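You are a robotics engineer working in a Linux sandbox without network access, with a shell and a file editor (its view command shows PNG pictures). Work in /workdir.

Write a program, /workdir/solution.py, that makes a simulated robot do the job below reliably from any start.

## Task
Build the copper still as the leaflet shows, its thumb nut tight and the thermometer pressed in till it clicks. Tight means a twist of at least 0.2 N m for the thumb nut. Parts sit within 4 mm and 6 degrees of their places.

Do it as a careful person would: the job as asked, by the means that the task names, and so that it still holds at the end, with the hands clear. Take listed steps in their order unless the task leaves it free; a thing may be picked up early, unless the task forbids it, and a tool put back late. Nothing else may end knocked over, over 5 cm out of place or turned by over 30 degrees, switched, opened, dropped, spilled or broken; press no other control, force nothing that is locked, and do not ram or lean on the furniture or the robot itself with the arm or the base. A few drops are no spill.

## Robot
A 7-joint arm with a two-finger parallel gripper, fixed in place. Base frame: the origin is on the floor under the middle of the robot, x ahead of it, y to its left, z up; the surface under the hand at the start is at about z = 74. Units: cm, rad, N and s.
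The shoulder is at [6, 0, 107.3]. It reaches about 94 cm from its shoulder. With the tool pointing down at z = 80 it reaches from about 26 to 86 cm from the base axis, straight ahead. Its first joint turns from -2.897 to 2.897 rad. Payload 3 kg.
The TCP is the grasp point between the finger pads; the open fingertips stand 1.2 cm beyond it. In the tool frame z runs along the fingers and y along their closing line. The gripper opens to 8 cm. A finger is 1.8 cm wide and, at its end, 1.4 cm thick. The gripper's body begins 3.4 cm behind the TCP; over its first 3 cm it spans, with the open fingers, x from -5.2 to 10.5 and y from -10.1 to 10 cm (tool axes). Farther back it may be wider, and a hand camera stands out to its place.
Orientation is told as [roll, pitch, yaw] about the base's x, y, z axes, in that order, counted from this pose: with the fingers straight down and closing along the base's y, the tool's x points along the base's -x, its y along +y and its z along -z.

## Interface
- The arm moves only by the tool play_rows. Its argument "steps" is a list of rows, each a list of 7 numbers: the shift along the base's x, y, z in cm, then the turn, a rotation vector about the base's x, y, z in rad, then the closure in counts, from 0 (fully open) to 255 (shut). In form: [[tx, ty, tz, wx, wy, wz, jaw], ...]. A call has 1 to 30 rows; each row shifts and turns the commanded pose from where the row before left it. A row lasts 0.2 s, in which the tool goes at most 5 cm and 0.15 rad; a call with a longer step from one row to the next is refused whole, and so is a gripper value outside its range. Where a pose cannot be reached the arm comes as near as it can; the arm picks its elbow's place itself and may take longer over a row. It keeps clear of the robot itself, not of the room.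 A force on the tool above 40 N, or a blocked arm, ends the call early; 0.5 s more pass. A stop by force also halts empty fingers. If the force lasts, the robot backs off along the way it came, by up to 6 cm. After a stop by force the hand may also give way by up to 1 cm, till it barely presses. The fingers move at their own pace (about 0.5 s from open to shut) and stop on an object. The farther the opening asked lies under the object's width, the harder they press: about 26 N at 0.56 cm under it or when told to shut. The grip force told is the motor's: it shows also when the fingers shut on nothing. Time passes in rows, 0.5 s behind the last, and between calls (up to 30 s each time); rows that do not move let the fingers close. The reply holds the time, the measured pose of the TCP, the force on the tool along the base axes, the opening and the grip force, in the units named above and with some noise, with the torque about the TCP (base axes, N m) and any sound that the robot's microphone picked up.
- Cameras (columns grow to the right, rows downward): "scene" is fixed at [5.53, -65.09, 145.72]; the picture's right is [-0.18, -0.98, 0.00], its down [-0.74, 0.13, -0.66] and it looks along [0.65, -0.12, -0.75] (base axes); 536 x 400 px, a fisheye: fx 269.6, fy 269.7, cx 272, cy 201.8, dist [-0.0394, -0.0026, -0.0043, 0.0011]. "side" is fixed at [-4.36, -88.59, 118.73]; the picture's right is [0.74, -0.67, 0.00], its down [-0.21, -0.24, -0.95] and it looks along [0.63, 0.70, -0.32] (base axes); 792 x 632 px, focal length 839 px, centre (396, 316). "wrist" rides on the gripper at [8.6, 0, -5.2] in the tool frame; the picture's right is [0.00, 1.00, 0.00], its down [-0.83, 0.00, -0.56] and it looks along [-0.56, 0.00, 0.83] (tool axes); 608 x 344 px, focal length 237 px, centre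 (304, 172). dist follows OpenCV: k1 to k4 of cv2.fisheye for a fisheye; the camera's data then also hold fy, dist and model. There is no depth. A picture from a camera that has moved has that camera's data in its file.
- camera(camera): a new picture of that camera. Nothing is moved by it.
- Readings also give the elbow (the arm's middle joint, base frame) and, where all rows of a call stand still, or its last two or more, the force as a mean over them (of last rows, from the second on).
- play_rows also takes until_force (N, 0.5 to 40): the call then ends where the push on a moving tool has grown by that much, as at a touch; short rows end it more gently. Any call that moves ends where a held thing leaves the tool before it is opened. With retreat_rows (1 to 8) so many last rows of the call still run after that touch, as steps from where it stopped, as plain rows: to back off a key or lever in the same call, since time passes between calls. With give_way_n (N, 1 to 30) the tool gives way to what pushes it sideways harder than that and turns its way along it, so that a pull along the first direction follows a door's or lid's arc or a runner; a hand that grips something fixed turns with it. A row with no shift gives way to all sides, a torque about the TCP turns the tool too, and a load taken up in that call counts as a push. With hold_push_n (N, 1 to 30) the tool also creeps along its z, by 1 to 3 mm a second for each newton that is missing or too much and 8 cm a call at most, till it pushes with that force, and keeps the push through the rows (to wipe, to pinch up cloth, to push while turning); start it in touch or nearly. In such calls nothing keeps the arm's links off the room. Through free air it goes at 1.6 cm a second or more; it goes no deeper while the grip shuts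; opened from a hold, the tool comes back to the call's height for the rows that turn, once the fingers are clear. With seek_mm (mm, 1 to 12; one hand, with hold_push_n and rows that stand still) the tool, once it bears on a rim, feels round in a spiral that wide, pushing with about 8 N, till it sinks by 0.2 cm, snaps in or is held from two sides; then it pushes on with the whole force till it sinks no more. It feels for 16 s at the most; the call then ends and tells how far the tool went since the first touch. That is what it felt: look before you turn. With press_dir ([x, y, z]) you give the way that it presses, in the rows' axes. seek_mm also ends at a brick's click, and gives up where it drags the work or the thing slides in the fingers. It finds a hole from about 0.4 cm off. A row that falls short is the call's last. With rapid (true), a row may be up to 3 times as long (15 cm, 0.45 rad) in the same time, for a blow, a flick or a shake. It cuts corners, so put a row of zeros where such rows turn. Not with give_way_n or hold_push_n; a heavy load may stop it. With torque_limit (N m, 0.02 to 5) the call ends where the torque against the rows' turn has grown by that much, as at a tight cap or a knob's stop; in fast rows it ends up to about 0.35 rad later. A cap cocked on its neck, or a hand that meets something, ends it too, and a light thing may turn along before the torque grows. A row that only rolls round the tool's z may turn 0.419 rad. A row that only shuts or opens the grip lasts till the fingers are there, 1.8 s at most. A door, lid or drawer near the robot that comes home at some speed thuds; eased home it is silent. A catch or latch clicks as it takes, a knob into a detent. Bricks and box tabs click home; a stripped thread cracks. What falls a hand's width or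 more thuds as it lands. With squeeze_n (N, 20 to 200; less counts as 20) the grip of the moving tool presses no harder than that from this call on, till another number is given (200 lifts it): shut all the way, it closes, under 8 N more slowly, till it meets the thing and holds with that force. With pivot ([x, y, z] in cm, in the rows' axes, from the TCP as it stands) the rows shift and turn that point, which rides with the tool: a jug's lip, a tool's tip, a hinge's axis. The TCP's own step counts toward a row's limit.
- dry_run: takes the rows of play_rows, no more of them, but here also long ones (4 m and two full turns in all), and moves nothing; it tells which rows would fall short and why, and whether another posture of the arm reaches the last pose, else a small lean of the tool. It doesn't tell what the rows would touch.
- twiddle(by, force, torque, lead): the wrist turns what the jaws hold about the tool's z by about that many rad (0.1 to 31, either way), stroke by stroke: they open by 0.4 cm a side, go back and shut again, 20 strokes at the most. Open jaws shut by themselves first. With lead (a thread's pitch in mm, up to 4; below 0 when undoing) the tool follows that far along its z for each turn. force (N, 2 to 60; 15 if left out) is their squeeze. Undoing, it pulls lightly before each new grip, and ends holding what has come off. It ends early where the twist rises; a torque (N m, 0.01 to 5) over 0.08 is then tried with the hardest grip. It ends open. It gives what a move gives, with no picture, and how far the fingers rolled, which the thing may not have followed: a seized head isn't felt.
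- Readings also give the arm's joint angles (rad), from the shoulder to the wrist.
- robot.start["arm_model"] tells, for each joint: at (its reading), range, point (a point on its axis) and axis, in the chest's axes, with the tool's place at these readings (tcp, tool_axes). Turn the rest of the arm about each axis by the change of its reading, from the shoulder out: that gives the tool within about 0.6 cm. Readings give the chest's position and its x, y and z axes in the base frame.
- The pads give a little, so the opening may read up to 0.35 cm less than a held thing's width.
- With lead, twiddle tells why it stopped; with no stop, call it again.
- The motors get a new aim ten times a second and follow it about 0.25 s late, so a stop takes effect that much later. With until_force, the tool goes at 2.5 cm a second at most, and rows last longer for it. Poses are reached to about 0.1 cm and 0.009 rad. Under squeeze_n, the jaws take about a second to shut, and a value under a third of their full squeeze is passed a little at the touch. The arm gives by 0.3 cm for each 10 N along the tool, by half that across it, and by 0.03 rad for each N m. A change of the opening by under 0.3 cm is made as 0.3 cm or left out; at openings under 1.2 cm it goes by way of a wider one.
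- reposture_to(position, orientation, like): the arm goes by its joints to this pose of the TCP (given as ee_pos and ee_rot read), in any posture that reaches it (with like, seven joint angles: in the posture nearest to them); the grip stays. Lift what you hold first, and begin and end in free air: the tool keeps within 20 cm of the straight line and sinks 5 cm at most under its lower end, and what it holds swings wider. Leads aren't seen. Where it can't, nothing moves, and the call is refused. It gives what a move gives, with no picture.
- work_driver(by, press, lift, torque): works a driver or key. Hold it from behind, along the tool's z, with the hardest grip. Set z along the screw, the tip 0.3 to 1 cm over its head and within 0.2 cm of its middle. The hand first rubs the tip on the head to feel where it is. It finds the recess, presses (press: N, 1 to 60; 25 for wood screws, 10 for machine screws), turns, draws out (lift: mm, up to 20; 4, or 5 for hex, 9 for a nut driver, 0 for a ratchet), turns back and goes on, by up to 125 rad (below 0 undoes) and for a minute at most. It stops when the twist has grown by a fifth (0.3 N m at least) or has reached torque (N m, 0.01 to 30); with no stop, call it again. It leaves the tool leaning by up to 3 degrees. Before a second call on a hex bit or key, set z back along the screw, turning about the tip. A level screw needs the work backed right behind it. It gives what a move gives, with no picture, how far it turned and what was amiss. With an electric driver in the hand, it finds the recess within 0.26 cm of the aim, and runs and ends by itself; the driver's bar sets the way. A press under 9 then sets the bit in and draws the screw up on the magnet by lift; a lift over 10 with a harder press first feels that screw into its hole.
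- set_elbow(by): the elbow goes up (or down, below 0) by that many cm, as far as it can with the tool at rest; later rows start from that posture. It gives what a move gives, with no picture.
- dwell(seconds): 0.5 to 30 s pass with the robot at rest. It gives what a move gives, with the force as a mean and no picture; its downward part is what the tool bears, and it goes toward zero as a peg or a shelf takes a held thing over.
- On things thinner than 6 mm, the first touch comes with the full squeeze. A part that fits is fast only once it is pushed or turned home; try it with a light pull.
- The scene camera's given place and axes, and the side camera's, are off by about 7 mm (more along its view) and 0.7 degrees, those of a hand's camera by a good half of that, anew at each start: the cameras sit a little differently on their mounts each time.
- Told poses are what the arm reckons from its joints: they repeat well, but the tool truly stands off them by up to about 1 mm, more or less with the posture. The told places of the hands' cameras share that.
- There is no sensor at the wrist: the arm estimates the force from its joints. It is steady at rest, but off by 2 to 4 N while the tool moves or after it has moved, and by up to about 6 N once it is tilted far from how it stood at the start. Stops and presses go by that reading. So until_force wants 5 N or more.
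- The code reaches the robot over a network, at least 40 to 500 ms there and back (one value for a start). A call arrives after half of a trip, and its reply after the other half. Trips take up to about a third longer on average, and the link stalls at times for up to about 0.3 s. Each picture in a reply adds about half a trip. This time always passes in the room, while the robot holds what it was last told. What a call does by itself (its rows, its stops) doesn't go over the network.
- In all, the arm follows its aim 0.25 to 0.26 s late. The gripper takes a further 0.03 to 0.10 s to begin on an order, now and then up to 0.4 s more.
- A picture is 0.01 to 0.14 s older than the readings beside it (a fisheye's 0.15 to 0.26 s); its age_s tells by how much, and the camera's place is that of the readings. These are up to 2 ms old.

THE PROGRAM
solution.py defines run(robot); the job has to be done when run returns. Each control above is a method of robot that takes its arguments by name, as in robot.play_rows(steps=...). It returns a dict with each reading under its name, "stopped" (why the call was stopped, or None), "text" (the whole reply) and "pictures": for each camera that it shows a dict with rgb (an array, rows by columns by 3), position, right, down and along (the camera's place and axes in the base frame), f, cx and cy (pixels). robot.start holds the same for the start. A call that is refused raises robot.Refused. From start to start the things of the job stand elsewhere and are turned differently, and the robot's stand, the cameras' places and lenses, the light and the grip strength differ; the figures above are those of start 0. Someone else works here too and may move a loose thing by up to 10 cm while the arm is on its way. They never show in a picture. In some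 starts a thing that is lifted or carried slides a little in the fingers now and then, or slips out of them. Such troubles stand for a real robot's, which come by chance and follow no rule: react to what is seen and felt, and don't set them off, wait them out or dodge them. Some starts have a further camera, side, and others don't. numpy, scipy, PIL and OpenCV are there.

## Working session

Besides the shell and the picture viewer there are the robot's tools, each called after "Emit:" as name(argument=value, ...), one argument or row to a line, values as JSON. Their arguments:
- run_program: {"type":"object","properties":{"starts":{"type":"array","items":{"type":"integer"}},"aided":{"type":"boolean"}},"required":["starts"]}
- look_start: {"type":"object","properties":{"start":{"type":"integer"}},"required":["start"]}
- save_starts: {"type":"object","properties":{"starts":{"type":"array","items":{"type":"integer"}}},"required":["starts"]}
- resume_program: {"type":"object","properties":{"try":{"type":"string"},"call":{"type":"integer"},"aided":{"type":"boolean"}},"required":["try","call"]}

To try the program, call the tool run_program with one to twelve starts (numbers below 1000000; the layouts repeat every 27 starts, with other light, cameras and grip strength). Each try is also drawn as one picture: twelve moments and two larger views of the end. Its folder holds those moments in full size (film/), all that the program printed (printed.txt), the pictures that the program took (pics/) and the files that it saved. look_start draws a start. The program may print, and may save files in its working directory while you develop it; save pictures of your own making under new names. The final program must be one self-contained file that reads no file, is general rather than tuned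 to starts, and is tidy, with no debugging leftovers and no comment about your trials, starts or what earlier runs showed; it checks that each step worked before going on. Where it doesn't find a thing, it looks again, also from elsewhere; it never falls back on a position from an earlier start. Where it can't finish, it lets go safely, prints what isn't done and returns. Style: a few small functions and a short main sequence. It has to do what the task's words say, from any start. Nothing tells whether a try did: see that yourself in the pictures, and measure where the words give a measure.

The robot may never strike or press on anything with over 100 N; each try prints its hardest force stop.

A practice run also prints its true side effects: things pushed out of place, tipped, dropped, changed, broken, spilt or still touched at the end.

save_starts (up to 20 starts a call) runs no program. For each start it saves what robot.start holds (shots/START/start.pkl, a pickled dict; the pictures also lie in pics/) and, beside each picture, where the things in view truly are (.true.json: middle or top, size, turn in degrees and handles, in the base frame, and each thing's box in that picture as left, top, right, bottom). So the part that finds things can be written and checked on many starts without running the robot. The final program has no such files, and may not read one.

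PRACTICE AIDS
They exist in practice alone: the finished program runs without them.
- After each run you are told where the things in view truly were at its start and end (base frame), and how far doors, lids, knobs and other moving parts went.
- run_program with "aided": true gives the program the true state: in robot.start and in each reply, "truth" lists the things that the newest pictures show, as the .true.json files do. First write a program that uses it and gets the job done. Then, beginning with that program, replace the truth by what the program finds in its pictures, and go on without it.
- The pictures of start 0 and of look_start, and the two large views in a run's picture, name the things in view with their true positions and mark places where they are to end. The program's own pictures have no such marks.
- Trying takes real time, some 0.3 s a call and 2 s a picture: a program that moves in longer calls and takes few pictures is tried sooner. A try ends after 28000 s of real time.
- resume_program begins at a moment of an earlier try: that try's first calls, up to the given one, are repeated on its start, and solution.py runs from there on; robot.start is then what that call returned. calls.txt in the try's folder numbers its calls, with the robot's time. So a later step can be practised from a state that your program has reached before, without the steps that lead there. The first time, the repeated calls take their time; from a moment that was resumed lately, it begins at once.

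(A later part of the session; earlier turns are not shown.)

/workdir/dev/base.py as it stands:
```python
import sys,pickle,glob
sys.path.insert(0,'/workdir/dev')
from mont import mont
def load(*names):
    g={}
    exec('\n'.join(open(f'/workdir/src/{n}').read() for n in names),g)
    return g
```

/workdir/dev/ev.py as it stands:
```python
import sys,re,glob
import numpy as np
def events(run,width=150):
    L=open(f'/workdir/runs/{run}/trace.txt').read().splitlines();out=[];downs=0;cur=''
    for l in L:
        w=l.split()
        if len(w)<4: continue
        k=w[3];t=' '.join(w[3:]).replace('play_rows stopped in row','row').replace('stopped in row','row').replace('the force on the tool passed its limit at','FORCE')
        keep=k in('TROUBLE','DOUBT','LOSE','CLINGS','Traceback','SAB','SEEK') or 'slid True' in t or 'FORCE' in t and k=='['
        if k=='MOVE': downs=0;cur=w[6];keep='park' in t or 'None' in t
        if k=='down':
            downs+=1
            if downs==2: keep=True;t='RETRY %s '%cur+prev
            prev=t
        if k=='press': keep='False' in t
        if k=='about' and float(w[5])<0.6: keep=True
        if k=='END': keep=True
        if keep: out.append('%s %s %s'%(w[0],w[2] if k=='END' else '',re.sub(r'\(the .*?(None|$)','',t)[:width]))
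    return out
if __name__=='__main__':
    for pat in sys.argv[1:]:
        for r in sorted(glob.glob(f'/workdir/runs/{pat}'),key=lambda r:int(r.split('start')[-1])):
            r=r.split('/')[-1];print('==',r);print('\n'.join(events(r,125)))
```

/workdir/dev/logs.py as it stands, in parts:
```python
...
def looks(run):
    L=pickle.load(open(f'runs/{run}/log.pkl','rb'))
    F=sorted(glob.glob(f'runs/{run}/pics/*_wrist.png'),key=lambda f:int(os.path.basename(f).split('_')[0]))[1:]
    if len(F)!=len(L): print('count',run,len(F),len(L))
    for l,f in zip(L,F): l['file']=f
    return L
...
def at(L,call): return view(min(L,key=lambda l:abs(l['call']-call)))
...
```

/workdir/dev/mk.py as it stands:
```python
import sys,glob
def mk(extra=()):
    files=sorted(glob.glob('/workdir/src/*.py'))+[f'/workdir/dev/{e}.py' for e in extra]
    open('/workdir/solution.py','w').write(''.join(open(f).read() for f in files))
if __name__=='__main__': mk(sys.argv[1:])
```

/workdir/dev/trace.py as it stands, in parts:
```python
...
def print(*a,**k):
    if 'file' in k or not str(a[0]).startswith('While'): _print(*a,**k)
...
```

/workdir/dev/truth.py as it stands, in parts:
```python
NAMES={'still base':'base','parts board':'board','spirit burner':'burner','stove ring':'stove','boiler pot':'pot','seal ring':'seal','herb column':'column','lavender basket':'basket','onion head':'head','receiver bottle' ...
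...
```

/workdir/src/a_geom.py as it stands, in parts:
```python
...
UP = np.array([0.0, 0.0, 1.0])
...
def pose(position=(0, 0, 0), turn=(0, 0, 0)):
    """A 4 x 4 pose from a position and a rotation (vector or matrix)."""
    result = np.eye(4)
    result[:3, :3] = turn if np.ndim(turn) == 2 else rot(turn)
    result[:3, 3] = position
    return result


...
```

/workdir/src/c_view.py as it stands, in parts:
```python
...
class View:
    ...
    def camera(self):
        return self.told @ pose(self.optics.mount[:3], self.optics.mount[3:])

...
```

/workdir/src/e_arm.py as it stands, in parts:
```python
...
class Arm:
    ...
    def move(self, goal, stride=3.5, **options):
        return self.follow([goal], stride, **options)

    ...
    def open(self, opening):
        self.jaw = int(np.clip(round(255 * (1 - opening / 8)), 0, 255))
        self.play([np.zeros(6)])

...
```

Emit:
run_program(
  starts=[114,117,120,132,158,157,153,148,161,155,140,137],
  aided=true,
)

```text
start 114: the program ran to its end; ended at 1500 s after 816 calls; force stops 0; side effects: none; picture: runs/025_start114/film.png
truly, at the start (base frame, cm): spirit burner middle [32.9, 17.4, 75.7], turned 12.0 degrees; stove ring middle [69.8, 13.7, 76.5], turned -130.0 degrees; boiler pot middle [76.6, -2.9, 77.7], turned 141.0 degrees; seal ring middle [45.8, 10.0, 74.7], turned 95.0 degrees; herb column middle [55.3, 35.0, 77.0], turned 143.0 degrees; lavender basket middle [68.3, 30.4, 77.1], turned -17.0 degrees; onion head middle [53.5, 20.5, 77.9], turned -100.0 degrees; receiver bottle middle [43.6, -46.0, 77.9], turned 143.0 degrees; cooler bracket middle [64.6, -47.0, 76.4], turned -90.0 degrees; cooler jacket middle [57.3, -28.6, 79.9], turned -6.0 degrees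; cooling coil middle [73.9, -20.4, 80.6], turned 101.0 degrees; swan neck middle [73.8, -34.7, 77.1], turned -144.0 degrees; thumb nut middle [50.5, -35.8, 74.8], turned 63.0 degrees; thermometer middle [62.2, -38.9, 77.7], turned -90.0 degrees
truly, at the end (base frame, cm): spirit burner middle [55.3, -2.9, 77.5], turned -32.0 degrees; stove ring middle [55.3, -2.9, 78.3], turned -129.0 degrees; boiler pot middle [55.4, -3.0, 83.9], turned 143.0 degrees; seal ring middle [55.5, -3.0, 87.6], turned -25.0 degrees; herb column middle [55.5, -3.0, 90.1], turned 109.0 degrees; lavender basket middle [55.4, -2.9, 91.8], turned -48.0 degrees; onion head middle [55.5, -3.0, 95.8], turned -133.0 degrees; receiver bottle middle [55.3, -16.9, 79.7], turned 53.0 degrees; cooler bracket middle [58.2, -16.9, 85.7], turned -90.0 degrees; cooler jacket middle [55.3, -17.0, 89.8], turned -6.0 degrees; cooling coil middle [55.3, -16.9, 93.2], turned 115.0 degrees; swan neck middle [55.4, -10.0, 101.1], turned -91.0 degrees; thumb nut middle [60.4, -17.0, 86.9], turned -25.0 degrees; thermometer middle [55.5, -3.0, 104.1], turned -106.0 degrees; still base middle [56.6, -10.0, 80.6], turned -90.0 degrees
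truly, parts that move: dial turns from 0 (shut) to 355 (open) degrees: 0 at the start, 0 to 0 on the way, 0 at the end
The still is built.

start 117: the program ran to its end; ended at 1470 s after 844 calls; force stops 0; side effects: none; picture: runs/025_start117/film.png
truly, at the start (base frame, cm): spirit burner middle [38.2, 21.0, 75.7], turned 102.0 degrees; stove ring middle [56.4, 33.4, 76.5], turned -98.0 degrees; boiler pot middle [68.8, 29.3, 77.7], turned -95.0 degrees; seal ring middle [69.9, 50.9, 74.7], turned -22.0 degrees; herb column middle [45.7, 52.4, 77.0], turned 134.0 degrees; lavender basket middle [54.7, 44.6, 77.1], turned -2.0 degrees; onion head middle [30.7, 40.4, 77.9], turned -15.0 degrees; receiver bottle middle [31.4, 3.4, 77.9], turned -177.0 degrees; cooler bracket middle [61.2, -35.2, 76.4], turned -103.0 degrees; cooler jacket middle [67.4, 5.8, 79.9], turned 12.0 degrees; cooling coil middle [35.5, -36.7, 80.6], turned -167.0 degrees; swan neck middle [43.9, -25.4, 76.7], turned 166.0 degrees; thumb nut middle [76.2, -8.4, 74.8], turned -10.0 degrees; thermometer middle [60.7, -26.8, 77.7], turned -103.0 degrees
truly, at the end (base frame, cm): spirit burner middle [50.2, 12.0, 77.5], turned 103.0 degrees; stove ring middle [50.3, 11.9, 78.3], turned -143.0 degrees; boiler pot middle [50.4, 11.9, 83.9], turned -110.0 degrees; seal ring middle [50.4, 11.9, 87.6], turned -8.0 degrees; herb column middle [50.4, 11.9, 90.1], turned 74.0 degrees; lavender basket middle [50.4, 12.0, 91.8], turned -23.0 degrees; onion head middle [50.4, 11.9, 95.8], turned -60.0 degrees; receiver bottle middle [50.3, -2.1, 79.7], turned 78.0 degrees; cooler bracket middle [53.1, -2.1, 85.7], turned -90.0 degrees; cooler jacket middle [50.3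, -2.1, 89.8], turned -44.0 degrees; cooling coil middle [50.3, -2.0, 93.2], turned 0.0 degrees; swan neck middle [50.4, 5.0, 101.1], turned -90.0 degrees; thumb nut middle [55.3, -2.0, 86.9], turned -52.0 degrees; thermometer middle [50.4, 11.9, 104.1], turned -34.0 degrees; still base middle [51.5, 5.0, 80.6], turned -90.0 degrees
truly, parts that move: dial turns from 0 (shut) to 355 (open) degrees: 0 at the start, 0 to 0 on the way, 0 at the end
The still is built.

start 120: the program ran to its end; ended at 1235 s after 741 calls; force stops 0; side effects: none; picture: runs/025_start120/film.png
truly, at the start (base frame, cm): spirit burner middle [77.9, 2.9, 75.7], turned 121.0 degrees; stove ring middle [75.7, 16.5, 76.5], turned 81.0 degrees; boiler pot middle [90.2, 0.1, 77.7], turned -101.0 degrees; seal ring middle [60.5, 28.5, 74.7], turned -142.0 degrees; herb column middle [63.7, 38.7, 77.0], turned 20.0 degrees; lavender basket middle [58.8, 13.6, 77.1], turned -103.0 degrees; onion head middle [77.7, 36.8, 77.9], turned -173.0 degrees; receiver bottle middle [53.9, -24.4, 77.9], turned -26.0 degrees; cooler bracket middle [69.2, -43.3, 76.4], turned -93.0 degrees; cooler jacket middle [58.1, -48.6, 79.9], turned 21.0 degrees; cooling coil middle [85.5, -18.7, 80.6], turned -174.0 degrees; swan neck middle [86.0, -35.3, 76.7], turned -69.0 degrees; thumb nut middle [56.3, -35.2, 74.8], turned 58.0 degrees; thermometer middle [67.3, -35.1, 77.7], turned -93.0 degrees; still base middle [61.5, -5.0, 80.6], turned -90.0 degrees
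truly, at the end (base frame, cm): spirit burner middle [60.3, 2.0, 77.5], turned 121.0 degrees; stove ring middle [60.3, 2.1, 78.3], turned 51.0 degrees; boiler pot middle [60.2, 2.1, 83.9], turned -100.0 degrees; seal ring middle [60.1, 2.0, 87.6], turned 111.0 degrees; herb column middle [60.0, 2.1, 90.1], turned -9.0 degrees; lavender basket middle [60.1, 2.0, 91.8], turned -28.0 degrees; onion head middle [60.1, 2.0, 95.8], turned 158.0 degrees; receiver bottle middle [60.2, -11.9, 79.7], turned -131.0 degrees; cooler bracket middle [63.1, -12.0, 85.7], turned -89.0 degrees; cooler jacket middle [60.3, -12.0, 89.8], turned 22.0 degrees; cooling coil middle [60.3, -11.9, 93.2], turned -159.0 degrees; swan neck middle [60.2, -4.9, 101.1], turned -89.0 degrees; thumb nut middle [65.3, -12.0, 86.9], turned 65.0 degrees; thermometer middle [60.1, 2.1, 104.1], turned -15.0 degrees; still base middle [61.5, -5.0, 80.6], turned -90.0 degrees
truly, parts that move: dial turns from 0 (shut) to 355 (open) degrees: 0 at the start, 0 to 0 on the way, 0 at the end
The still is built.

start 132: the program ran to its end; ended at 1488 s after 825 calls; force stops 0; side effects: none; picture: runs/025_start132/film.png
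truly, at the start (base frame, cm): spirit burner middle [88.1, 18.9, 75.7], turned 60.0 degrees; stove ring middle [81.5, 7.6, 76.5], turned 85.0 degrees; boiler pot middle [77.8, 31.4, 77.7], turned -119.0 degrees; seal ring middle [41.6, 32.3, 74.7], turned -26.0 degrees; herb column middle [44.6, 14.6, 77.0], turned -32.0 degrees; lavender basket middle [50.3, 45.2, 77.1], turned -173.0 degrees; onion head middle [63.4, 35.3, 77.9], turned 96.0 degrees; receiver bottle middle [44.1, -10.0, 77.9], turned 82.0 degrees; cooler bracket middle [74.7, -33.8, 76.4], turned -94.0 degrees; cooler jacket middle [76.3, -5.0, 79.9], turned -51.0 degrees; cooling coil middle [60.0, -15.0, 80.6], turned 27.0 degrees; swan neck middle [54.6, -35.1, 76.7], turned -26.0 degrees; thumb nut middle [58.9, -27.3, 74.8], turned -177.0 degrees; thermometer middle [72.9, -25.5, 77.7], turned -94.0 degrees; still base middle [61.5, 5.0, 80.6], turned -90.0 degrees; dial middle [7.0, -32.0, 89.8], turned to 0.0 degrees (shut 0.0, open 355.0)
truly, at the end (base frame, cm): spirit burner middle [60.3, 12.0, 77.5], turned 59.0 degrees; stove ring middle [60.2, 12.0, 78.3], turned 82.0 degrees; boiler pot middle [60.3, 12.0, 83.9], turned -134.0 degrees; seal ring middle [60.3, 11.9, 87.6], turned -56.0 degrees; herb column middle [60.3, 12.0, 90.1], turned -32.0 degrees; lavender basket middle [60.3, 12.0, 91.8], turned 150.0 degrees; onion head middle [60.4, 12.0, 95.8], turned 81.0 degrees; receiver bottle middle [60.2, -2.0, 79.7], turned 143.0 degrees; cooler bracket middle [63.1, -2.0, 85.7], turned -91.0 degrees; cooler jacket middle [60.2, -2.0, 89.8], turned -111.0 degrees; cooling coil middle [60.3, -2.0, 93.2], turned 27.0 degrees; swan neck middle [60.3, 5.0, 101.1], turned -90.0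 degrees; thumb nut middle [65.3, -2.0, 86.9], turned -84.0 degrees; thermometer middle [60.4, 12.0, 104.1], turned -31.0 degrees; still base middle [61.5, 5.0, 80.6], turned -90.0 degrees
truly, parts that move: dial turns from 0 (shut) to 355 (open) degrees: 0 at the start, 0 to 0 on the way, 0 at the end
The still is built.

start 158: the program ran to its end; ended at 1488 s after 821 calls; force stops 0; side effects: none; picture: runs/025_start158/film.png
truly, at the start (base frame, cm): spirit burner middle [70.4, 14.2, 75.7], turned 65.0 degrees; stove ring middle [82.9, 4.6, 76.5], turned 93.0 degrees; boiler pot middle [79.7, -9.1, 77.7], turned 33.0 degrees; seal ring middle [47.3, 25.5, 74.7], turned -86.0 degrees; herb column middle [37.8, 35.8, 77.0], turned 98.0 degrees; lavender basket middle [66.9, 46.4, 77.1], turned 85.0 degrees; onion head middle [63.9, 34.3, 77.9], turned 72.0 degrees; receiver bottle middle [44.5, 9.6, 77.9], turned 102.0 degrees; cooler bracket middle [67.6, -36.6, 76.4], turned -86.0 degrees; cooler jacket middle [55.5, -24.3, 79.9], turned 105.0 degrees; cooling coil middle [42.3, -13.5, 80.6], turned -31.0 degrees; swan neck middle [77.1, -20.0, 75.0], turned 142.0 degrees; thumb nut middle [55.2, -35.7, 74.8], turned -122.0 degrees; thermometer middle [64.6, -28.7, 77.7], turned -86.0 degrees; still base middle [56.5, 5.0, 80.6], turned -90.0 degrees
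truly, at the end (base frame, cm): spirit burner middle [55.3, 11.9, 77.5], turned 50.0 degrees; stove ring middle [55.2, 12.0, 78.3], turned 62.0 degrees; boiler pot middle [55.3, 11.9, 83.9], turned 32.0 degrees; seal ring middle [55.2, 11.9, 87.6], turned 180.0 degrees; herb column middle [55.3, 12.0, 90.1], turned 67.0 degrees; lavender basket middle [55.3, 12.0, 91.8], turned 70.0 degrees; onion head middle [55.3, 11.9, 95.8], turned 59.0 degrees; receiver bottle middle [55.2, -2.0, 79.7], turned 127.0 degrees; cooler bracket middle [58.0, -2.1, 85.7], turned -90.0 degrees; cooler jacket middle [55.3, -2.0, 89.8], turned 90.0 degrees; cooling coil middle [55.4, -2.0, 93.2], turned -15.0 degrees; swan neck middle [55.4, 5.0, 101.1], turned -89.0 degrees; thumb nut middle [60.3, -2.0, 86.9], turned -24.0 degrees; thermometer middle [55.3, 12.0, 104.1], turned -16.0 degrees; still base middle [56.5, 5.0, 80.6], turned -90.0 degrees
truly, parts that move: dial turns from 0 (shut) to 355 (open) degrees: 0 at the start, 0 to 0 on the way, 0 at the end
The still is built.

start 157: the program ran to its end; ended at 1371 s after 732 calls; force stops 0; side effects: none; picture: runs/025_start157/film.png
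truly, at the start (base frame, cm): spirit burner middle [43.5, -2.5, 75.7], turned -131.0 degrees; stove ring middle [69.2, 28.5, 76.5], turned -91.0 degrees; boiler pot middle [86.2, 9.8, 77.7], turned -10.0 degrees; seal ring middle [43.3, 27.5, 74.7], turned 43.0 degrees; herb column middle [80.6, 21.2, 77.0], turned -131.0 degrees; lavender basket middle [52.8, 45.7, 77.1], turned -80.0 degrees; onion head middle [67.5, 44.5, 77.9], turned 115.0 degrees; receiver bottle middle [44.0, 6.2, 77.9], turned 78.0 degrees; cooler bracket middle [74.1, -31.8, 76.4], turned -82.0 degrees; cooler jacket middle [81.9, -2.0, 79.9], turned 170.0 degrees; cooling coil middle [59.5, -22.4, 80.6], turned -14.0 degrees; swan neck middle [71.8, -2.1, 76.7], turned 87.0 degrees; thumb nut middle [52.8, -12.6, 74.8], turned 0.0 degrees; thermometer middle [70.6, -24.1, 77.7], turned -82.0 degrees
truly, at the end (base frame, cm): spirit burner middle [60.3, 12.0, 77.5], turned -175.0 degrees; stove ring middle [60.3, 12.0, 78.3], turned -90.0 degrees; boiler pot middle [60.4, 12.0, 83.9], turned -25.0 degrees; seal ring middle [60.4, 11.9, 87.6], turned -3.0 degrees; herb column middle [60.4, 12.0, 90.1], turned -131.0 degrees; lavender basket middle [60.4, 11.9, 91.8], turned -110.0 degrees; onion head middle [60.3, 12.0, 95.8], turned 100.0 degrees; receiver bottle middle [60.3, -2.1, 79.7], turned 114.0 degrees; cooler bracket middle [63.1, -2.0, 85.7], turned -90.0 degrees; cooler jacket middle [60.3, -1.9, 89.8], turned 123.0 degrees; cooling coil middle [60.3, -2.0, 93.2], turned 15.0 degrees; swan neck middle [60.3, 4.9, 101.1], turned -90.0 degrees; thumb nut middle [65.3, -2.0, 86.9], turned 35.0 degrees; thermometer middle [60.3, 12.0, 104.1], turned -16.0 degrees; still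 base middle [61.5, 5.0, 80.6], turned -90.0 degrees
truly, parts that move: dial turns from 0 (shut) to 355 (open) degrees: 0 at the start, 0 to 0 on the way, 0 at the end
The still is built.

start 153: the program ran to its end; ended at 1702 s after 949 calls; force stops 0; side effects: none; picture: runs/025_start153/film.png
truly, at the start (base frame, cm): spirit burner middle [86.2, 31.4, 75.7], turned -41.0 degrees; stove ring middle [71.4, 33.9, 76.5], turned 16.0 degrees; boiler pot middle [83.8, 4.1, 77.7], turned 110.0 degrees; seal ring middle [52.0, 33.7, 74.7], turned -120.0 degrees; herb column middle [75.6, 49.4, 77.0], turned -163.0 degrees; lavender basket middle [55.0, 44.2, 77.1], turned -111.0 degrees; onion head middle [83.5, 18.4, 77.9], turned 173.0 degrees; receiver bottle middle [68.8, -34.2, 77.9], turned -49.0 degrees; cooler bracket middle [82.2, -21.7, 76.4], turned -97.0 degrees; cooler jacket middle [52.7, -9.9, 79.9], turned -143.0 degrees; cooling coil middle [49.5, -20.6, 80.6], turned -68.0 degrees; swan neck middle [70.8, -19.6, 76.7], turned 101.0 degrees; thumb nut middle [67.4, -21.9, 74.8], turned 144.0 degrees; thermometer middle [80.9, -13.4, 77.7], turned -97.0 degrees; still base middle [66.5, 5.0, 80.6], turned -90.0 degrees
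truly, at the end (base frame, cm): spirit burner middle [65.3, 11.9, 77.5], turned -55.0 degrees; stove ring middle [65.4, 11.8, 78.3], turned 0.0 degrees; boiler pot middle [65.4, 11.8, 83.9], turned 143.0 degrees; seal ring middle [65.2, 11.9, 87.6], turned 167.0 degrees; herb column middle [65.2, 11.9, 90.1], turned -178.0 degrees; lavender basket middle [65.2, 11.9, 91.8], turned -143.0 degrees; onion head middle [65.2, 12.0, 95.8], turned -157.0 degrees; receiver bottle middle [65.2, -2.0, 79.7], turned -64.0 degrees; cooler bracket middle [68.1, -2.1, 85.7], turned -90.0 degrees; cooler jacket middle [65.2, -2.0, 89.8], turned -143.0 degrees; cooling coil middle [65.2, -2.0, 93.2], turned -38.0 degrees; swan neck middle [65.2, 4.9, 101.1], turned -90.0 degrees; thumb nut middle [70.3, -2.0, 86.9], turned 97.0 degrees; thermometer middle [65.2, 11.9, 104.1], turned 15.0 degrees; still base middle [66.5, 5.0, 80.6], turned -90.0 degrees
truly, parts that move: dial turns from 0 (shut) to 355 (open) degrees: 0 at the start, 0 to 0 on the way, 0 at the end
The still is built.

start 148: the program ran to its end; ended at 1258 s after 698 calls; force stops 0; side effects: none; picture: runs/025_start148/film.png
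truly, at the start (base frame, cm): spirit burner middle [59.7, 23.3, 75.7], turned 130.0 degrees; stove ring middle [71.8, 7.2, 76.5], turned -75.0 degrees; boiler pot middle [63.0, 33.5, 77.7], turned -85.0 degrees; seal ring middle [35.8, 28.6, 74.7], turned 8.0 degrees; herb column middle [35.2, 19.4, 77.0], turned -169.0 degrees; lavender basket middle [50.5, 49.6, 77.1], turned -60.0 degrees; onion head middle [66.1, 47.0, 77.9], turned 121.0 degrees; receiver bottle middle [39.2, -13.6, 77.9], turned 107.0 degrees; cooler bracket middle [56.4, -30.3, 76.4], turned -98.0 degrees; cooler jacket middle [43.1, -34.7, 79.9], turned 176.0 degrees; cooling coil middle [42.4, -22.3, 80.6], turned -65.0 degrees; swan neck middle [79.9, -10.4, 76.7], turned 52.0 degrees; thumb nut middle [69.1, -41.7, 74.8], turned 166.0 degrees; thermometer middle [55.2, -22.0, 77.7], turned -98.0 degrees
truly, at the end (base frame, cm): spirit burner middle [50.3, 12.0, 77.5], turned 130.0 degrees; stove ring middle [50.3, 12.1, 78.3], turned -59.0 degrees; boiler pot middle [50.4, 12.0, 83.9], turned -100.0 degrees; seal ring middle [50.3, 12.1, 87.6], turned -21.0 degrees; herb column middle [50.4, 12.1, 90.1], turned -167.0 degrees; lavender basket middle [50.3, 12.1, 91.8], turned -89.0 degrees; onion head middle [50.4, 12.1, 95.8], turned 91.0 degrees; receiver bottle middle [50.4, -2.0, 79.7], turned -88.0 degrees; cooler bracket middle [53.2, -1.9, 85.7], turned -90.0 degrees; cooler jacket middle [50.4, -2.0, 89.8], turned 177.0 degrees; cooling coil middle [50.4, -2.0, 93.2], turned -35.0 degrees; swan neck middle [50.5, 5.0, 101.1], turned -90.0 degrees; thumb nut middle [55.4, -2.0, 86.9], turned 151.0 degrees; thermometer middle [50.5, 12.0, 104.1], turned -30.0 degrees;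 still base middle [51.5, 5.0, 80.6], turned -90.0 degrees
truly, parts that move: dial turns from 0 (shut) to 355 (open) degrees: 0 at the start, 0 to 0 on the way, 0 at the end
The still is built.

start 161: the program ran to its end; ended at 1407 s after 737 calls; force stops 0; side effects: none; picture: runs/025_start161/film.png
truly, at the start (base frame, cm): spirit burner middle [58.0, 27.9, 75.7], turned -165.0 degrees; stove ring middle [59.0, 13.2, 76.5], turned -168.0 degrees; boiler pot middle [44.6, 29.2, 77.7], turned 151.0 degrees; seal ring middle [68.8, 13.1, 74.7], turned -83.0 degrees; herb column middle [36.8, 8.1, 77.0], turned -52.0 degrees; lavender basket middle [73.4, 31.0, 77.1], turned 88.0 degrees; onion head middle [70.9, 1.3, 77.9], turned -133.0 degrees; receiver bottle middle [46.4, -48.7, 77.9], turned -172.0 degrees; cooler bracket middle [59.6, -47.0, 76.4], turned -90.0 degrees; cooler jacket middle [45.2, -35.4, 79.9], turned 145.0 degrees; cooling coil middle [69.2, -14.8, 80.6], turned -25.0 degrees; swan neck middle [75.6, -25.1, 76.7], turned -13.0 degrees; thumb nut middle [54.4, -55.0, 74.8], turned -148.0 degrees; thermometer middle [57.2, -38.9, 77.7], turned -90.0 degrees; still base middle [51.5, -10.0, 80.6], turned -90.0 degrees; parts board middle [62.0, -40.5, 75.7], turned -90.0 degrees
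truly, at the end (base frame, cm): spirit burner middle [50.2, -3.0, 77.5], turned -135.0 degrees; stove ring middle [50.4, -3.0, 78.3], turned -167.0 degrees; boiler pot middle [50.4, -3.1, 83.9], turned 122.0 degrees; seal ring middle [50.3, -3.0, 87.6], turned -94.0 degrees; herb column middle [50.3, -3.0, 90.1], turned -51.0 degrees; lavender basket middle [50.4, -3.0, 91.8], turned 73.0 degrees; onion head middle [50.4, -3.0, 95.8], turned -134.0 degrees; receiver bottle middle [50.4, -17.0, 79.7], turned 98.0 degrees; cooler bracket middle [53.2, -17.1, 85.7], turned -89.0 degrees; cooler jacket middle [50.3, -17.0, 89.8], turned 145.0 degrees; cooling coil middle [50.3, -17.0, 93.2], turned -42.0 degrees; swan neck middle [50.3, -10.0, 101.1], turned -90.0 degrees; thumb nut middle [55.3, -17.0, 86.9], turned -95.0 degrees; thermometer middle [50.3, -3.0, 104.1], turned -90.0 degrees; still base middle [51.5, -10.0, 80.6], turned -90.0 degrees
The still is built.

start 155: the program ran to its end; ended at 1644 s after 891 calls; force stops 1, the hardest at 50 N; side effects: none; picture: runs/025_start155/film.png
truly, at the start (base frame, cm): spirit burner middle [70.7, 4.9, 75.7], turned -53.0 degrees; stove ring middle [55.6, 21.9, 76.5], turned -162.0 degrees; boiler pot middle [74.8, 21.0, 77.7], turned -84.0 degrees; seal ring middle [48.7, 33.5, 74.7], turned -105.0 degrees; herb column middle [58.1, 38.7, 77.0], turned -46.0 degrees; lavender basket middle [69.5, 35.0, 77.1], turned -156.0 degrees; onion head middle [89.7, -5.4, 77.9], turned -54.0 degrees; receiver bottle middle [80.0, -8.9, 77.9], turned 76.0 degrees; cooler bracket middle [70.0, -41.2, 76.4], turned -80.0 degrees; cooler jacket middle [54.6, -25.7, 79.9], turned 143.0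 degrees; cooling coil middle [70.4, -12.3, 80.6], turned 164.0 degrees; swan neck middle [33.9, -26.1, 76.7], turned -64.0 degrees; thumb nut middle [35.2, -23.6, 74.8], turned 111.0 degrees; thermometer middle [66.3, -33.6, 77.7], turned -80.0 degrees; still base middle [56.5, -5.0, 80.6], turned -90.0 degrees
truly, at the end (base frame, cm): spirit burner middle [55.3, 1.9, 77.5], turned -38.0 degrees; stove ring middle [55.4, 1.9, 78.3], turned -165.0 degrees; boiler pot middle [55.3, 2.0, 83.9], turned -99.0 degrees; seal ring middle [55.3, 2.0, 87.6], turned -149.0 degrees; herb column middle [55.3, 2.0, 90.1], turned -76.0 degrees; lavender basket middle [55.4, 2.0, 91.8], turned 174.0 degrees; onion head middle [55.3, 2.0, 95.8], turned -39.0 degrees; receiver bottle middle [55.4, -12.1, 79.7], turned -120.0 degrees; cooler bracket middle [58.1, -12.0, 85.7], turned -91.0 degrees; cooler jacket middle [55.2, -11.9, 89.8], turned 150.0 degrees; cooling coil middle [100.5, -13.8, 76.4], turned -3.0 degrees; swan neck middle [33.9, -26.1, 76.7], turned -64.0 degrees; thumb nut middle [60.3, -12.0, 86.9], turned 68.0 degrees; thermometer middle [66.3, -33.6, 77.7], turned -80.0 degrees; parts board middle [71.3, -34.4, 75.7], turned -80.0 degrees
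truly, parts that move: dial turns from 0 (shut) to 355 (open) degrees: 0 at the start, 0 to 0 on the way, 0 at the end
Not done: coil, neck, thermometer

start 140: the program ran to its end; ended at 1459 s after 855 calls; force stops 0; side effects: none; picture: runs/025_start140/film.png
truly, at the start (base frame, cm): spirit burner middle [46.4, 8.9, 75.7], turned 99.0 degrees; stove ring middle [63.1, 7.7, 76.5], turned -104.0 degrees; boiler pot middle [78.8, 11.5, 77.7], turned -89.0 degrees; seal ring middle [78.1, 26.9, 74.7], turned -13.0 degrees; herb column middle [54.3, 18.4, 77.0], turned 31.0 degrees; lavender basket middle [69.0, 18.4, 77.1], turned -85.0 degrees; onion head middle [75.8, -1.1, 77.9], turned 99.0 degrees; receiver bottle middle [56.4, -48.7, 77.9], turned 133.0 degrees; cooler bracket middle [72.3, -55.5, 76.4], turned -72.0 degrees; cooler jacket middle [79.4, -11.3, 79.9], turned 86.0 degrees; cooling coil middle [45.3, -19.3, 80.6], turned 145.0 degrees; swan neck middle [87.6, -25.3, 76.7], turned 151.0 degrees; thumb nut middle [55.0, -34.8, 74.8], turned -26.0 degrees; thermometer middle [67.5, -48.5, 77.7], turned -72.0 degrees; still base middle [61.5, -15.0, 80.6], turned -90.0 degrees
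truly, at the end (base frame, cm): spirit burner middle [60.2, -7.9, 77.5], turned 24.0 degrees; stove ring middle [60.3, -8.0, 78.3], turned -120.0 degrees; boiler pot middle [60.3, -8.0, 83.9], turned -120.0 degrees; seal ring middle [60.4, -7.9, 87.6], turned -103.0 degrees; herb column middle [60.4, -7.9, 90.1], turned 3.0 degrees; lavender basket middle [60.3, -8.0, 91.8], turned -115.0 degrees; onion head middle [60.3, -8.0, 95.8], turned 146.0 degrees; receiver bottle middle [60.3, -22.1, 79.7], turned 43.0 degrees; cooler bracket middle [63.1, -22.0, 85.7], turned -90.0 degrees; cooler jacket middle [60.3, -22.0, 89.8], turned 44.0 degrees; cooling coil middle [60.3, -22.0, 93.2], turned 145.0 degrees; swan neck middle [60.3, -15.0, 101.1], turned -90.0 degrees; thumb nut middle [65.3, -22.0, 86.9], turned 9.0 degrees; thermometer middle [60.3, -8.0, 104.1], turned -41.0 degrees; still base middle [61.5, -15.0, 80.6], turned -90.0 degrees
The still is built.

start 137: the program ran to its end; ended at 1399 s after 811 calls; force stops 0; side effects: none; picture: runs/025_start137/film.png
truly, at the start (base frame, cm): spirit burner middle [62.7, 31.6, 75.7], turned 172.0 degrees; stove ring middle [59.0, 18.3, 76.5], turned -83.0 degrees; boiler pot middle [73.3, 18.7, 77.7], turned -90.0 degrees; seal ring middle [71.5, 39.9, 74.7], turned 154.0 degrees; herb column middle [46.9, 37.3, 77.0], turned -16.0 degrees; lavender basket middle [72.5, 30.6, 77.1], turned -139.0 degrees; onion head middle [41.1, 25.3, 77.9], turned 21.0 degrees; receiver bottle middle [49.7, -24.0, 77.9], turned 73.0 degrees; cooler bracket middle [71.9, -42.4, 76.4], turned -106.0 degrees; cooler jacket middle [55.9, -32.5, 79.9], turned 0.0 degrees; cooling coil middle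 [59.9, -43.6, 80.6], turned -179.0 degrees; swan neck middle [75.8, -7.4, 76.7], turned 106.0 degrees; thumb nut middle [62.1, -31.1, 74.8], turned 100.0 degrees; thermometer middle [71.7, -34.0, 77.7], turned -106.0 degrees; still base middle [56.5, -5.0, 80.6], turned -90.0 degrees
truly, at the end (base frame, cm): spirit burner middle [55.2, 2.0, 77.5], turned -171.0 degrees; stove ring middle [55.3, 2.0, 78.3], turned -84.0 degrees; boiler pot middle [55.3, 2.0, 83.9], turned -105.0 degrees; seal ring middle [55.3, 2.0, 87.6], turned 95.0 degrees; herb column middle [55.3, 1.9, 90.1], turned -46.0 degrees; lavender basket middle [55.4, 1.9, 91.8], turned -169.0 degrees; onion head middle [55.3, 2.0, 95.8], turned -9.0 degrees; receiver bottle middle [55.4, -11.9, 79.7], turned 148.0 degrees; cooler bracket middle [58.2, -12.1, 85.7], turned -90.0 degrees; cooler jacket middle [55.4, -12.1, 89.8], turned -15.0 degrees; cooling coil middle [55.4, -12.0, 93.2], turned -164.0 degrees; swan neck middle [55.3, -5.0, 101.1], turned -89.0 degrees; thumb nut middle [60.4, -12.0, 86.9], turned 30.0 degrees; thermometer middle [55.2, 2.0, 104.1], turned -30.0 degrees; still base middle [56.6, -5.0, 80.6], turned -90.0 degrees
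The still is built.
```

```bash
cd /workdir && export OMP_NUM_THREADS=1 OPENBLAS_NUM_THREADS=1; python dev/ev.py '025_*' | cut -c1-140 | awk '{k=$0; sub(/^[0-9]+ +/,"",k); if(k!=p) print; p=k}'; grep -n -E "coil|\[ " runs/025_start155/trace.txt | awk -F: '$1>120' | cut -c1-190 | head -24
```

```text
== 025_start114
92  about board 0.55 3 [ 66.91 -40.37 74.06] err [-0.09 0.13 0.06] tilt 0/0 yaw -90/-90.0 False
291  SEEK column [ 0.19 -0.27 -0.17]
428  MOVE bracket -> bracket park
440  TROUBLE the hand met something on its way to the bracket
471  DOUBT neck err [ 0.29 -0.35 -0.4 ] tilt 0/3 yaw -138/-144.0
471  TROUBLE not everything is where it was
555  SEEK nut [ 0.08 -0.11 0.58] it sank and bears again, or is held from two sides;
618  DOUBT thermometer err [-0.64 -7.82 -2.2 ] tilt 0/0
636  about thermometer 0.11 3 [ 79.13 -30.59 80. ] err [17.37 8.75 3.66] tilt 24/0 seat [-0.14 -0.18 1.33]
816 104c END []
== 025_start117
229  TROUBLE row 3: the held thing left the tool; the commanded pose is now the measured one
229  LOSE column recover
312  TROUBLE row 6: the held thing left the tool; the commanded pose is now the measured one
312  LOSE basket recover
485  slid True err [-0.06 -0.01 0.06] tilt 4/5 yaw -90/-90.0
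675  TROUBLE row 4: the held thing left the tool; the commanded pose is now the measured one
675  LOSE coil recover
812  slid True err [0.02 0.01 0.05] tilt 0/0
844 86c END []
== 025_start120
275  SEEK column [ 0.2 -0.21 0.18] it sank and bears again, or is held from two sides;
487  SEEK nut [ 0.06 -0.06 0.58] it sank and bears again, or is held from two sides;
741 77c END []
== 025_start132
182  TROUBLE the grip on the seal is 0.0 cm wide
519  slid True err [ 0.04 -0.08 -0.06] tilt 0/0
702  TROUBLE row 18: the held thing left the tool; the commanded pose is now the measured one
702  LOSE neck recover
825 82c END []
== 025_start137
48  LOSE burner line_up
48  TROUBLE not everything is where it was
399  MOVE bracket -> bracket park
471  SEEK bracket [-0.08 -0.08 -0.03] it sank and bears again, or is held from two sides;
483  MOVE nut -> jacket park
811 86c END []
== 025_start140
87  LOSE stove line_up
87  TROUBLE not everything is where it was
293  slid True err [0.01 0.05 0.04] tilt 0/0
401  MOVE bracket -> thermometer park
428  slid True err [ 0.05 0.04 -0.25] tilt 53/53
449  MOVE bracket -> bracket park
568  SEEK nut [ 0.06 -0.03 0.61] it sank and bears again, or is held from two sides;
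637  MOVE jacket -> neck park
855 100c END []
== 025_start148
443  SEEK nut [-0.05 -0.05 0.62] it sank and bears again, or is held from two sides;
698 69c END []
== 025_start153
141  about stove 0.58 3 [65.56 11.71 75.52] err [ 0.16 -0.07 -0.28] tilt 0/0 seat [ 0.31 -0.31 -0.28]
190  LOSE seal line_up
190  TROUBLE not everything is where it was
313  TROUBLE row 3: the held thing left the tool; the commanded pose is now the measured one
313  LOSE basket recover
404  slid True err [ 0.08 0.02 -0.11] tilt 7/9
763  slid True err [ 0.04 0.1 -1.29] tilt 0/1 yaw -90/-90.0
772  TROUBLE the neck did not meet its seat
783  RETRY neck down False [ 0.05 0.01 -1.23] [-1.2, -1.2, 0.6]
795  about neck 0.53 3 [53.48 36.4 73.07] err [-0.02 0.09 -0.96] tilt 9/0 yaw -89/-90.0 seat [-11.66 31.45 -25.33]
827  TROUBLE the grip on the neck is 0.0 cm wide
949 102c END []
== 025_start155
91  LOSE stove line_up
91  TROUBLE not everything is where it was
632  CLINGS coil
673  about coil 0.50 3 [ 54.9 -12.02 89.6 ] err [-0.4 5.98 -9.65] tilt 0/34 seat [-0.38 -0.03 3. ]
687  TROUBLE the hand met something on its way to the coil
700  about coil 0.42 3 [ 55.32 -12.08 88.1 ] err [ -6.08 -1.18 -11.05] tilt 0/33 seat [ 0.05 -0.09 1.5 ]
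700  MOVE coil -> None None
700  TROUBLE the coil cannot be reached
712  DOUBT coil err [-47.04 5.09 1.73] tilt 90/90
717  [ row 16: FORCE 50 N  [53.96, -14.03, 96.94] ]
717  TROUBLE row 16: FORCE 50 N 
729  about coil 0.53 3 [ 53.87 -13.38 87.65] err [-45.65 1.39 17.65] tilt 12/90 seat [-1.4 -1.39 1.05]
729  LOSE coil sightings
751  about coil 0.43 3 [ 54.97 -12.63 87.57] err [-45.5 2.15 17.65] tilt 9/90 seat [-0.31 -0.64 0.97]
763  about coil 0.53 3 [ 55.78 -11.77 87.5 ] err [-44.72 2.03 17.65] tilt 0/90 seat [0.5 0.23 0.9 ]
796  MOVE coil -> None None
796  TROUBLE the coil cannot be reached
809  MOVE coil -> None None
809  TROUBLE the coil cannot be reached
823  MOVE coil -> None None
823  TROUBLE the coil cannot be reached
836  MOVE coil -> None None
836  TROUBLE the coil cannot be reached
850  MOVE coil -> None None
850  TROUBLE the coil cannot be reached
864  MOVE coil -> None None
864  TROUBLE the coil cannot be reached
877  MOVE coil -> None None
877  TROUBLE the coil cannot be reached
891 116c END ['coil', 'neck', 'thermometer']
== 025_start157
48  LOSE burner line_up
48  TROUBLE not everything is where it was
732 120c END []
== 025_start158
160  LOSE pot line_up
160  TROUBLE not everything is where it was
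473  slid True err [ 0.03 0.05 -0.1 ] tilt 2/2 yaw -90/-90.0
483  SEEK bracket [ 0.06 -0.03 -0.13] it sank and bears again, or is held from two sides;
711  SEEK neck [-0. 0.22 0.49] it sank and bears again, or is held from two sides;
821 110c END []
== 025_start161
182  TROUBLE the grip on the seal is 0.0 cm wide
447  SEEK bracket [ 0.03 0.02 -0.02] it sank and bears again, or is held from two sides;
490  SEEK nut [0.02 0.01 0.6 ] it sank and bears again, or is held from two sides;
737 72c END []
121: 533  964s  66c   [ twiddle the twist at the wrist rose to the torque asked for None [60.26, -12.02, 87.86] ]
122: 542 1000s  66c about nut 0.87 2 [ 60.32 -12.06  86.1 ] err [ 0.02 -0.06 -0.  ] tilt 0/0 seat [ 0.05 -0.    0.  ]
123: 548 1013s  67c about bracket 0.96 2 [ 58.06 -12.02  85.3 ] err [-0.04 -0.02  0.  ] tilt 0/0 yaw -91/-91.0 seat [0.04 0.03 0.  ]
126: 562 1027s  68c refine jacket 0.94 [ 0.02 -0.04  0.  ] err [-0.02 -0.06  0.  ] tilt 0/0
127: 566 1031s  68c grasp jacket [ 0.   0.  11.4] lean 0 [-0.49 54.98 85.4  -0.56  0.    0.  ] dq [-0.01  0.    0.01 -0.   -0.01  0.    0.  ]
128: 573 1039s  68c held jacket corr [ 0.02  0.   -0.06] err [ 0.01 -0.03 -0.  ] tilt 0/0 w 5.76
129: 580 1047s  69c hand jacket 0.90 [ 0.  0. -0.] 0.0 err [-0.01  0.03  0.04] tilt 0/0 w 5.76
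130: 580 1047s  69c   slid False err [ 0.    0.01 -0.02] tilt 0/0
131: 584 1055s  69c   down True [ 0.06 -0.01  0.01] [0.0, 1.8, 1.1]
132: 596 1074s  69c about jacket 0.92 3 [ 55.27 -11.98  83.91] err [-0.02  0.01  0.01] tilt 0/0 seat [-0.04 -0.01  0.01]
133: 596 1074s  70c MOVE coil -> coil seat
134: 604 1089s  70c refine coil 0.94 [0.01 0.04 0.  ] err [ 0.01 -0.08 -0.05] tilt 0/0
135: 608 1093s  70c grasp coil [ 0.   0.  12.3] lean 0 [-0.19 65.59 86.3  -0.59  0.    0.  ] dq [ 0.17  0.01 -0.19 -0.    0.12  0.   -0.07]
136: 615 1100s  70c held coil corr [0.01 0.   0.01] err [-0.    0.01 -0.05] tilt 0/0 w 2.16
137: 622 1110s  71c hand coil 0.88 [-0.    0.01 -0.  ] 0.0 err [-0.01  0.02 -0.08] tilt 0/0 w 2.16
140: 632 1132s  71c CLINGS coil
141: 640 1143s  71c CLINGS coil
142: 648 1154s  71c CLINGS coil
143: 656 1165s  71c CLINGS coil
144: 664 1176s  72c CLINGS coil
145: 673 1193s  73c about coil 0.50 3 [ 54.9  -12.02  89.6 ] err [-0.4   5.98 -9.65] tilt 0/34 seat [-0.38 -0.03  3.  ]
146: 673 1193s  73c MOVE coil -> coil seat
148: 682 1205s  73c refine coil 0.55 [ 0.42 -0.76  0.  ] err [ 0.52 -0.18 -6.15] tilt 0/0
149: 686 1209s  74c grasp coil [ 0.   0.  12.3] lean 0 [ -0.25  50.96 101.9   -0.01   0.     0.  ] dq [-0.03  0.    0.03 -0.    0.01  0.   -0.  ]
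```

```bash
cd /workdir && export OMP_NUM_THREADS=1 OPENBLAS_NUM_THREADS=1; sed -n 138,139p runs/025_start155/trace.txt | cut -c1-200; cat > /tmp/t.py <<'E'
import sys;sys.path.insert(0,'/workdir/dev')
from logs import *
L=looks('025_start155');ims=[]
for l in L:
    if 620<l['call']<675:
        t=l['truth'].get('coil');print(l['call'],l['by'],l['tool'][:3,3],l['w'],t and (t['centre'],t['tilt']),l['places'].get('coil',np.eye(4))[:3,3])
        ims.append(cv2.resize(cv2.imread(l['file']),None,fx=.66,fy=.66,interpolation=cv2.INTER_AREA))
while len(ims)%3: ims.append(0*ims[0])
cv2.imwrite('/tmp/a.png',np.vstack([np.hstack(ims[i:i+3]) for i in range(0,len(ims),3)]))
E
python /tmp/t.py; sed -n 624,642p runs/025_start155/calls.txt | cut -c1-150
```

```text
 622 1110s  71c   slid False err [-0.01  0.02 -0.08] tilt 0/0
 628 1128s  71c   down True [-0.03 -0.01 -0.04] [1.0, 0.3, 0.5]
622 ['has_slid', 'hover'] [ 55.28 -12.11 110.04] 2.16 ([55.3, -12.1, 104.3], 0) [0. 0. 0.]
632 ['let_go', 'transfer'] [ 55.24 -12.09 101.86] 3.17 ([55.0, -12.3, 96.1], 1) [ 55.21 -12.03  86.56]
640 ['let_go', 'transfer'] [ 55.2  -12.1  101.85] 3.17 ([55.0, -12.3, 96.1], 1) [ 55.21 -12.03  86.56]
648 ['let_go', 'transfer'] [ 55.25 -12.16 101.78] 3.17 ([55.0, -12.4, 96.0], 2) [ 55.21 -12.03  86.56]
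656 ['let_go', 'transfer'] [ 55.28 -12.1  101.76] 3.17 ([55.0, -12.3, 96.0], 1) [ 55.21 -12.03  86.56]
664 ['let_go', 'transfer'] [ 55.31 -12.09 101.81] 3.17 ([55.0, -12.3, 96.0], 1) [ 55.21 -12.03  86.56]
670 ['close_views', 'inspect'] [ 45.92 -12.12 110.51] 2.2 ([49.2, -12.0, 105.7], 34) [ 55.21 -12.03  86.56]
673 ['close_views', 'inspect'] [ 55.27 -21.23 110.56] 2.2 ([55.3, -18.0, 105.8], 34) [ 55.21 -12.03  86.56]
624 1111.8 s play_rows
625 1112.6 s play_rows
626 1119.3 s play_rows
627 1126.0 s play_rows
628 1128.3 s play_rows
629 1129.5 s play_rows
630 1131.1 s play_rows
631 1132.0 s play_rows
632 1132.1 s camera
633 1133.4 s play_rows
634 1137.0 s play_rows
635 1138.1 s play_rows
636 1139.7 s play_rows
637 1140.7 s play_rows
638 1142.2 s play_rows
639 1143.0 s play_rows
640 1143.2 s camera
641 1144.4 s play_rows
642 1148.1 s play_rows
```

View /tmp/a.png

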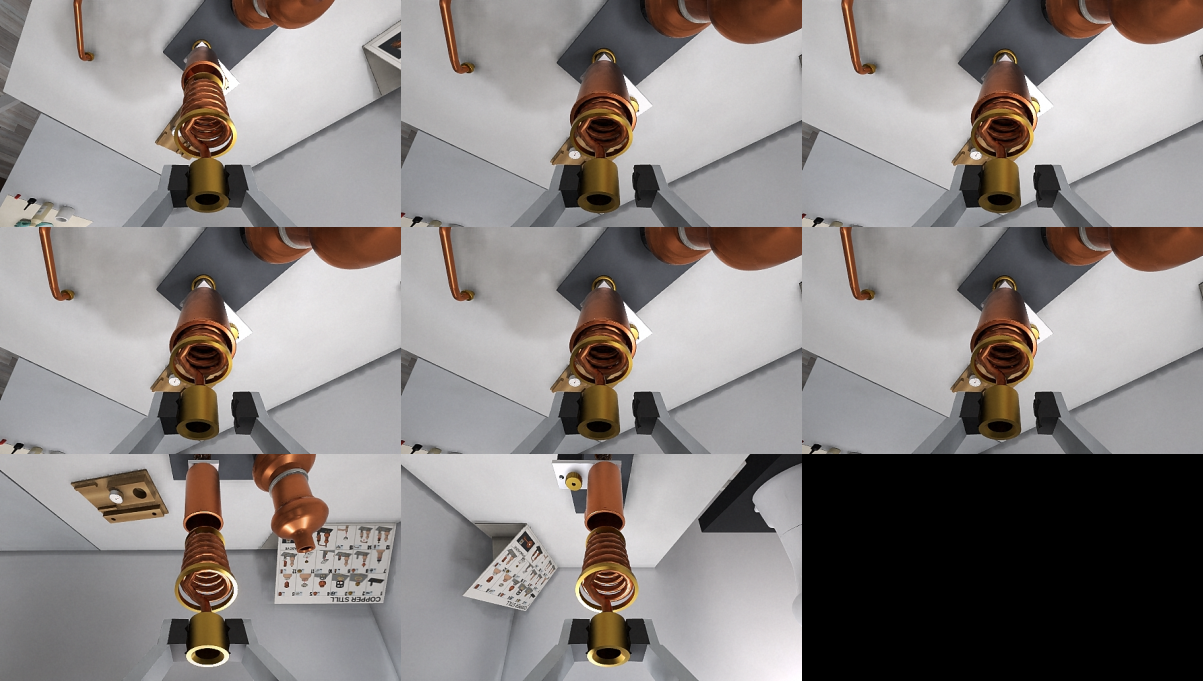

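```bash
cd /workdir && export OMP_NUM_THREADS=1 OPENBLAS_NUM_THREADS=1; grep -c "down True" runs/0*/trace.txt | awk -F: '{s+=$2} END {print s, "set-downs"}'; grep -H "CLINGS" runs/0*/trace.txt | cut -c1-90; ls dev; cat > /tmp/t.py <<'E'
import sys;sys.path.insert(0,'/workdir/dev')
from logs import *
L=looks('025_start155');ims=[]
for c in (622,632):
    im=cv2.imread(at(L,c).l['file'])[215:344,225:405];im=(255*(im/255.)**0.6).astype(np.uint8)
    ims.append(cv2.resize(im,None,fx=3.4,fy=3.4,interpolation=cv2.INTER_CUBIC))
cv2.imwrite('/tmp/a.png',np.hstack(ims))
E
python /tmp/t.py
```

```text
620 set-downs
runs/025_start155/trace.txt: 632 1132s  71c CLINGS coil
runs/025_start155/trace.txt: 640 1143s  71c CLINGS coil
runs/025_start155/trace.txt: 648 1154s  71c CLINGS coil
runs/025_start155/trace.txt: 656 1165s  71c CLINGS coil
runs/025_start155/trace.txt: 664 1176s  72c CLINGS coil
allT.pkl
base.py
calbase.py
calbase2.py
cols.py
crops.py
data.py
ed.py
endstate.py
ev.py
fit2.py
fit3.py
fit4.py
fit5.py
fitparts.py
handchk.py
lib0.py
logs.py
mk.py
mont.py
mounts.pkl
parts0.py
planview.py
plot.py
rect.py
rep.py
sfit.py
sfit2.py
show.py
spy.py
t_base.py
t_bias.py
t_block.py
t_cal.py
t_close.py
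t_free.py
t_lying.py
t_out.py
t_parts.py
t_plan.py
t_stock.py
t_twist.py
tab.py
trace.py
truth.py
v
view0.py
x1.py
x2.py
x3.py
x4.py
```

View /tmp/a.png

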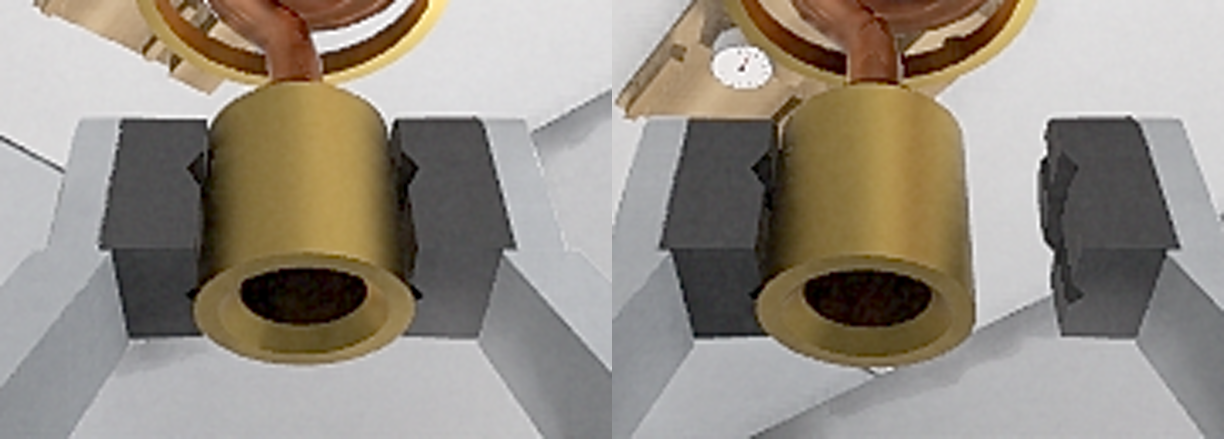

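```bash
cd /workdir && cat > dev/exp.py <<'E'


def run(robot):
    np.set_printoptions(precision=2,suppress=True,linewidth=200)
    arm=Arm(robot);arm.jaw=255;T=arm.tool;w=arm.width
    def st(tag):
        r=robot.camera(camera='wrist');t={NAMES.get(x['name']):x for x in r.get('truth') or []}
        print(tag,arm.tool[:3,3]-T[:3,3],arm.width,arm.reply['contact_force'],*[(n,t[n]['centre'],t[n]['tilt']) for n in ('coil','jacket') if n in t])
    st('start')
    exec(EXP)
EXP='''
for d in (1,2,3,4.5):
    arm.open(w+d);st('open%s'%d)
arm.move(T@pose(-3*UP),.75);st('up')
'''
E
python dev/mk.py truth exp; ls runs | head -40 | tr '\n' ' '
```

```text
003_start0 004_start0 005_start0 006_start0 006_start1 006_start11 006_start13 006_start2 006_start20 006_start23 006_start6 007_start13 008_start13 009_start13 010_start13 011_start13 012_start13 013_start13 014_start0 014_start12 014_start14 014_start16 014_start19 014_start2 014_start21 014_start24 014_start4 014_start7 014_start8 014_start9 015_start0 015_start14 015_start19 015_start9 016_start13 016_start4 017_start1 017_start13 017_start4 017_start7 
```

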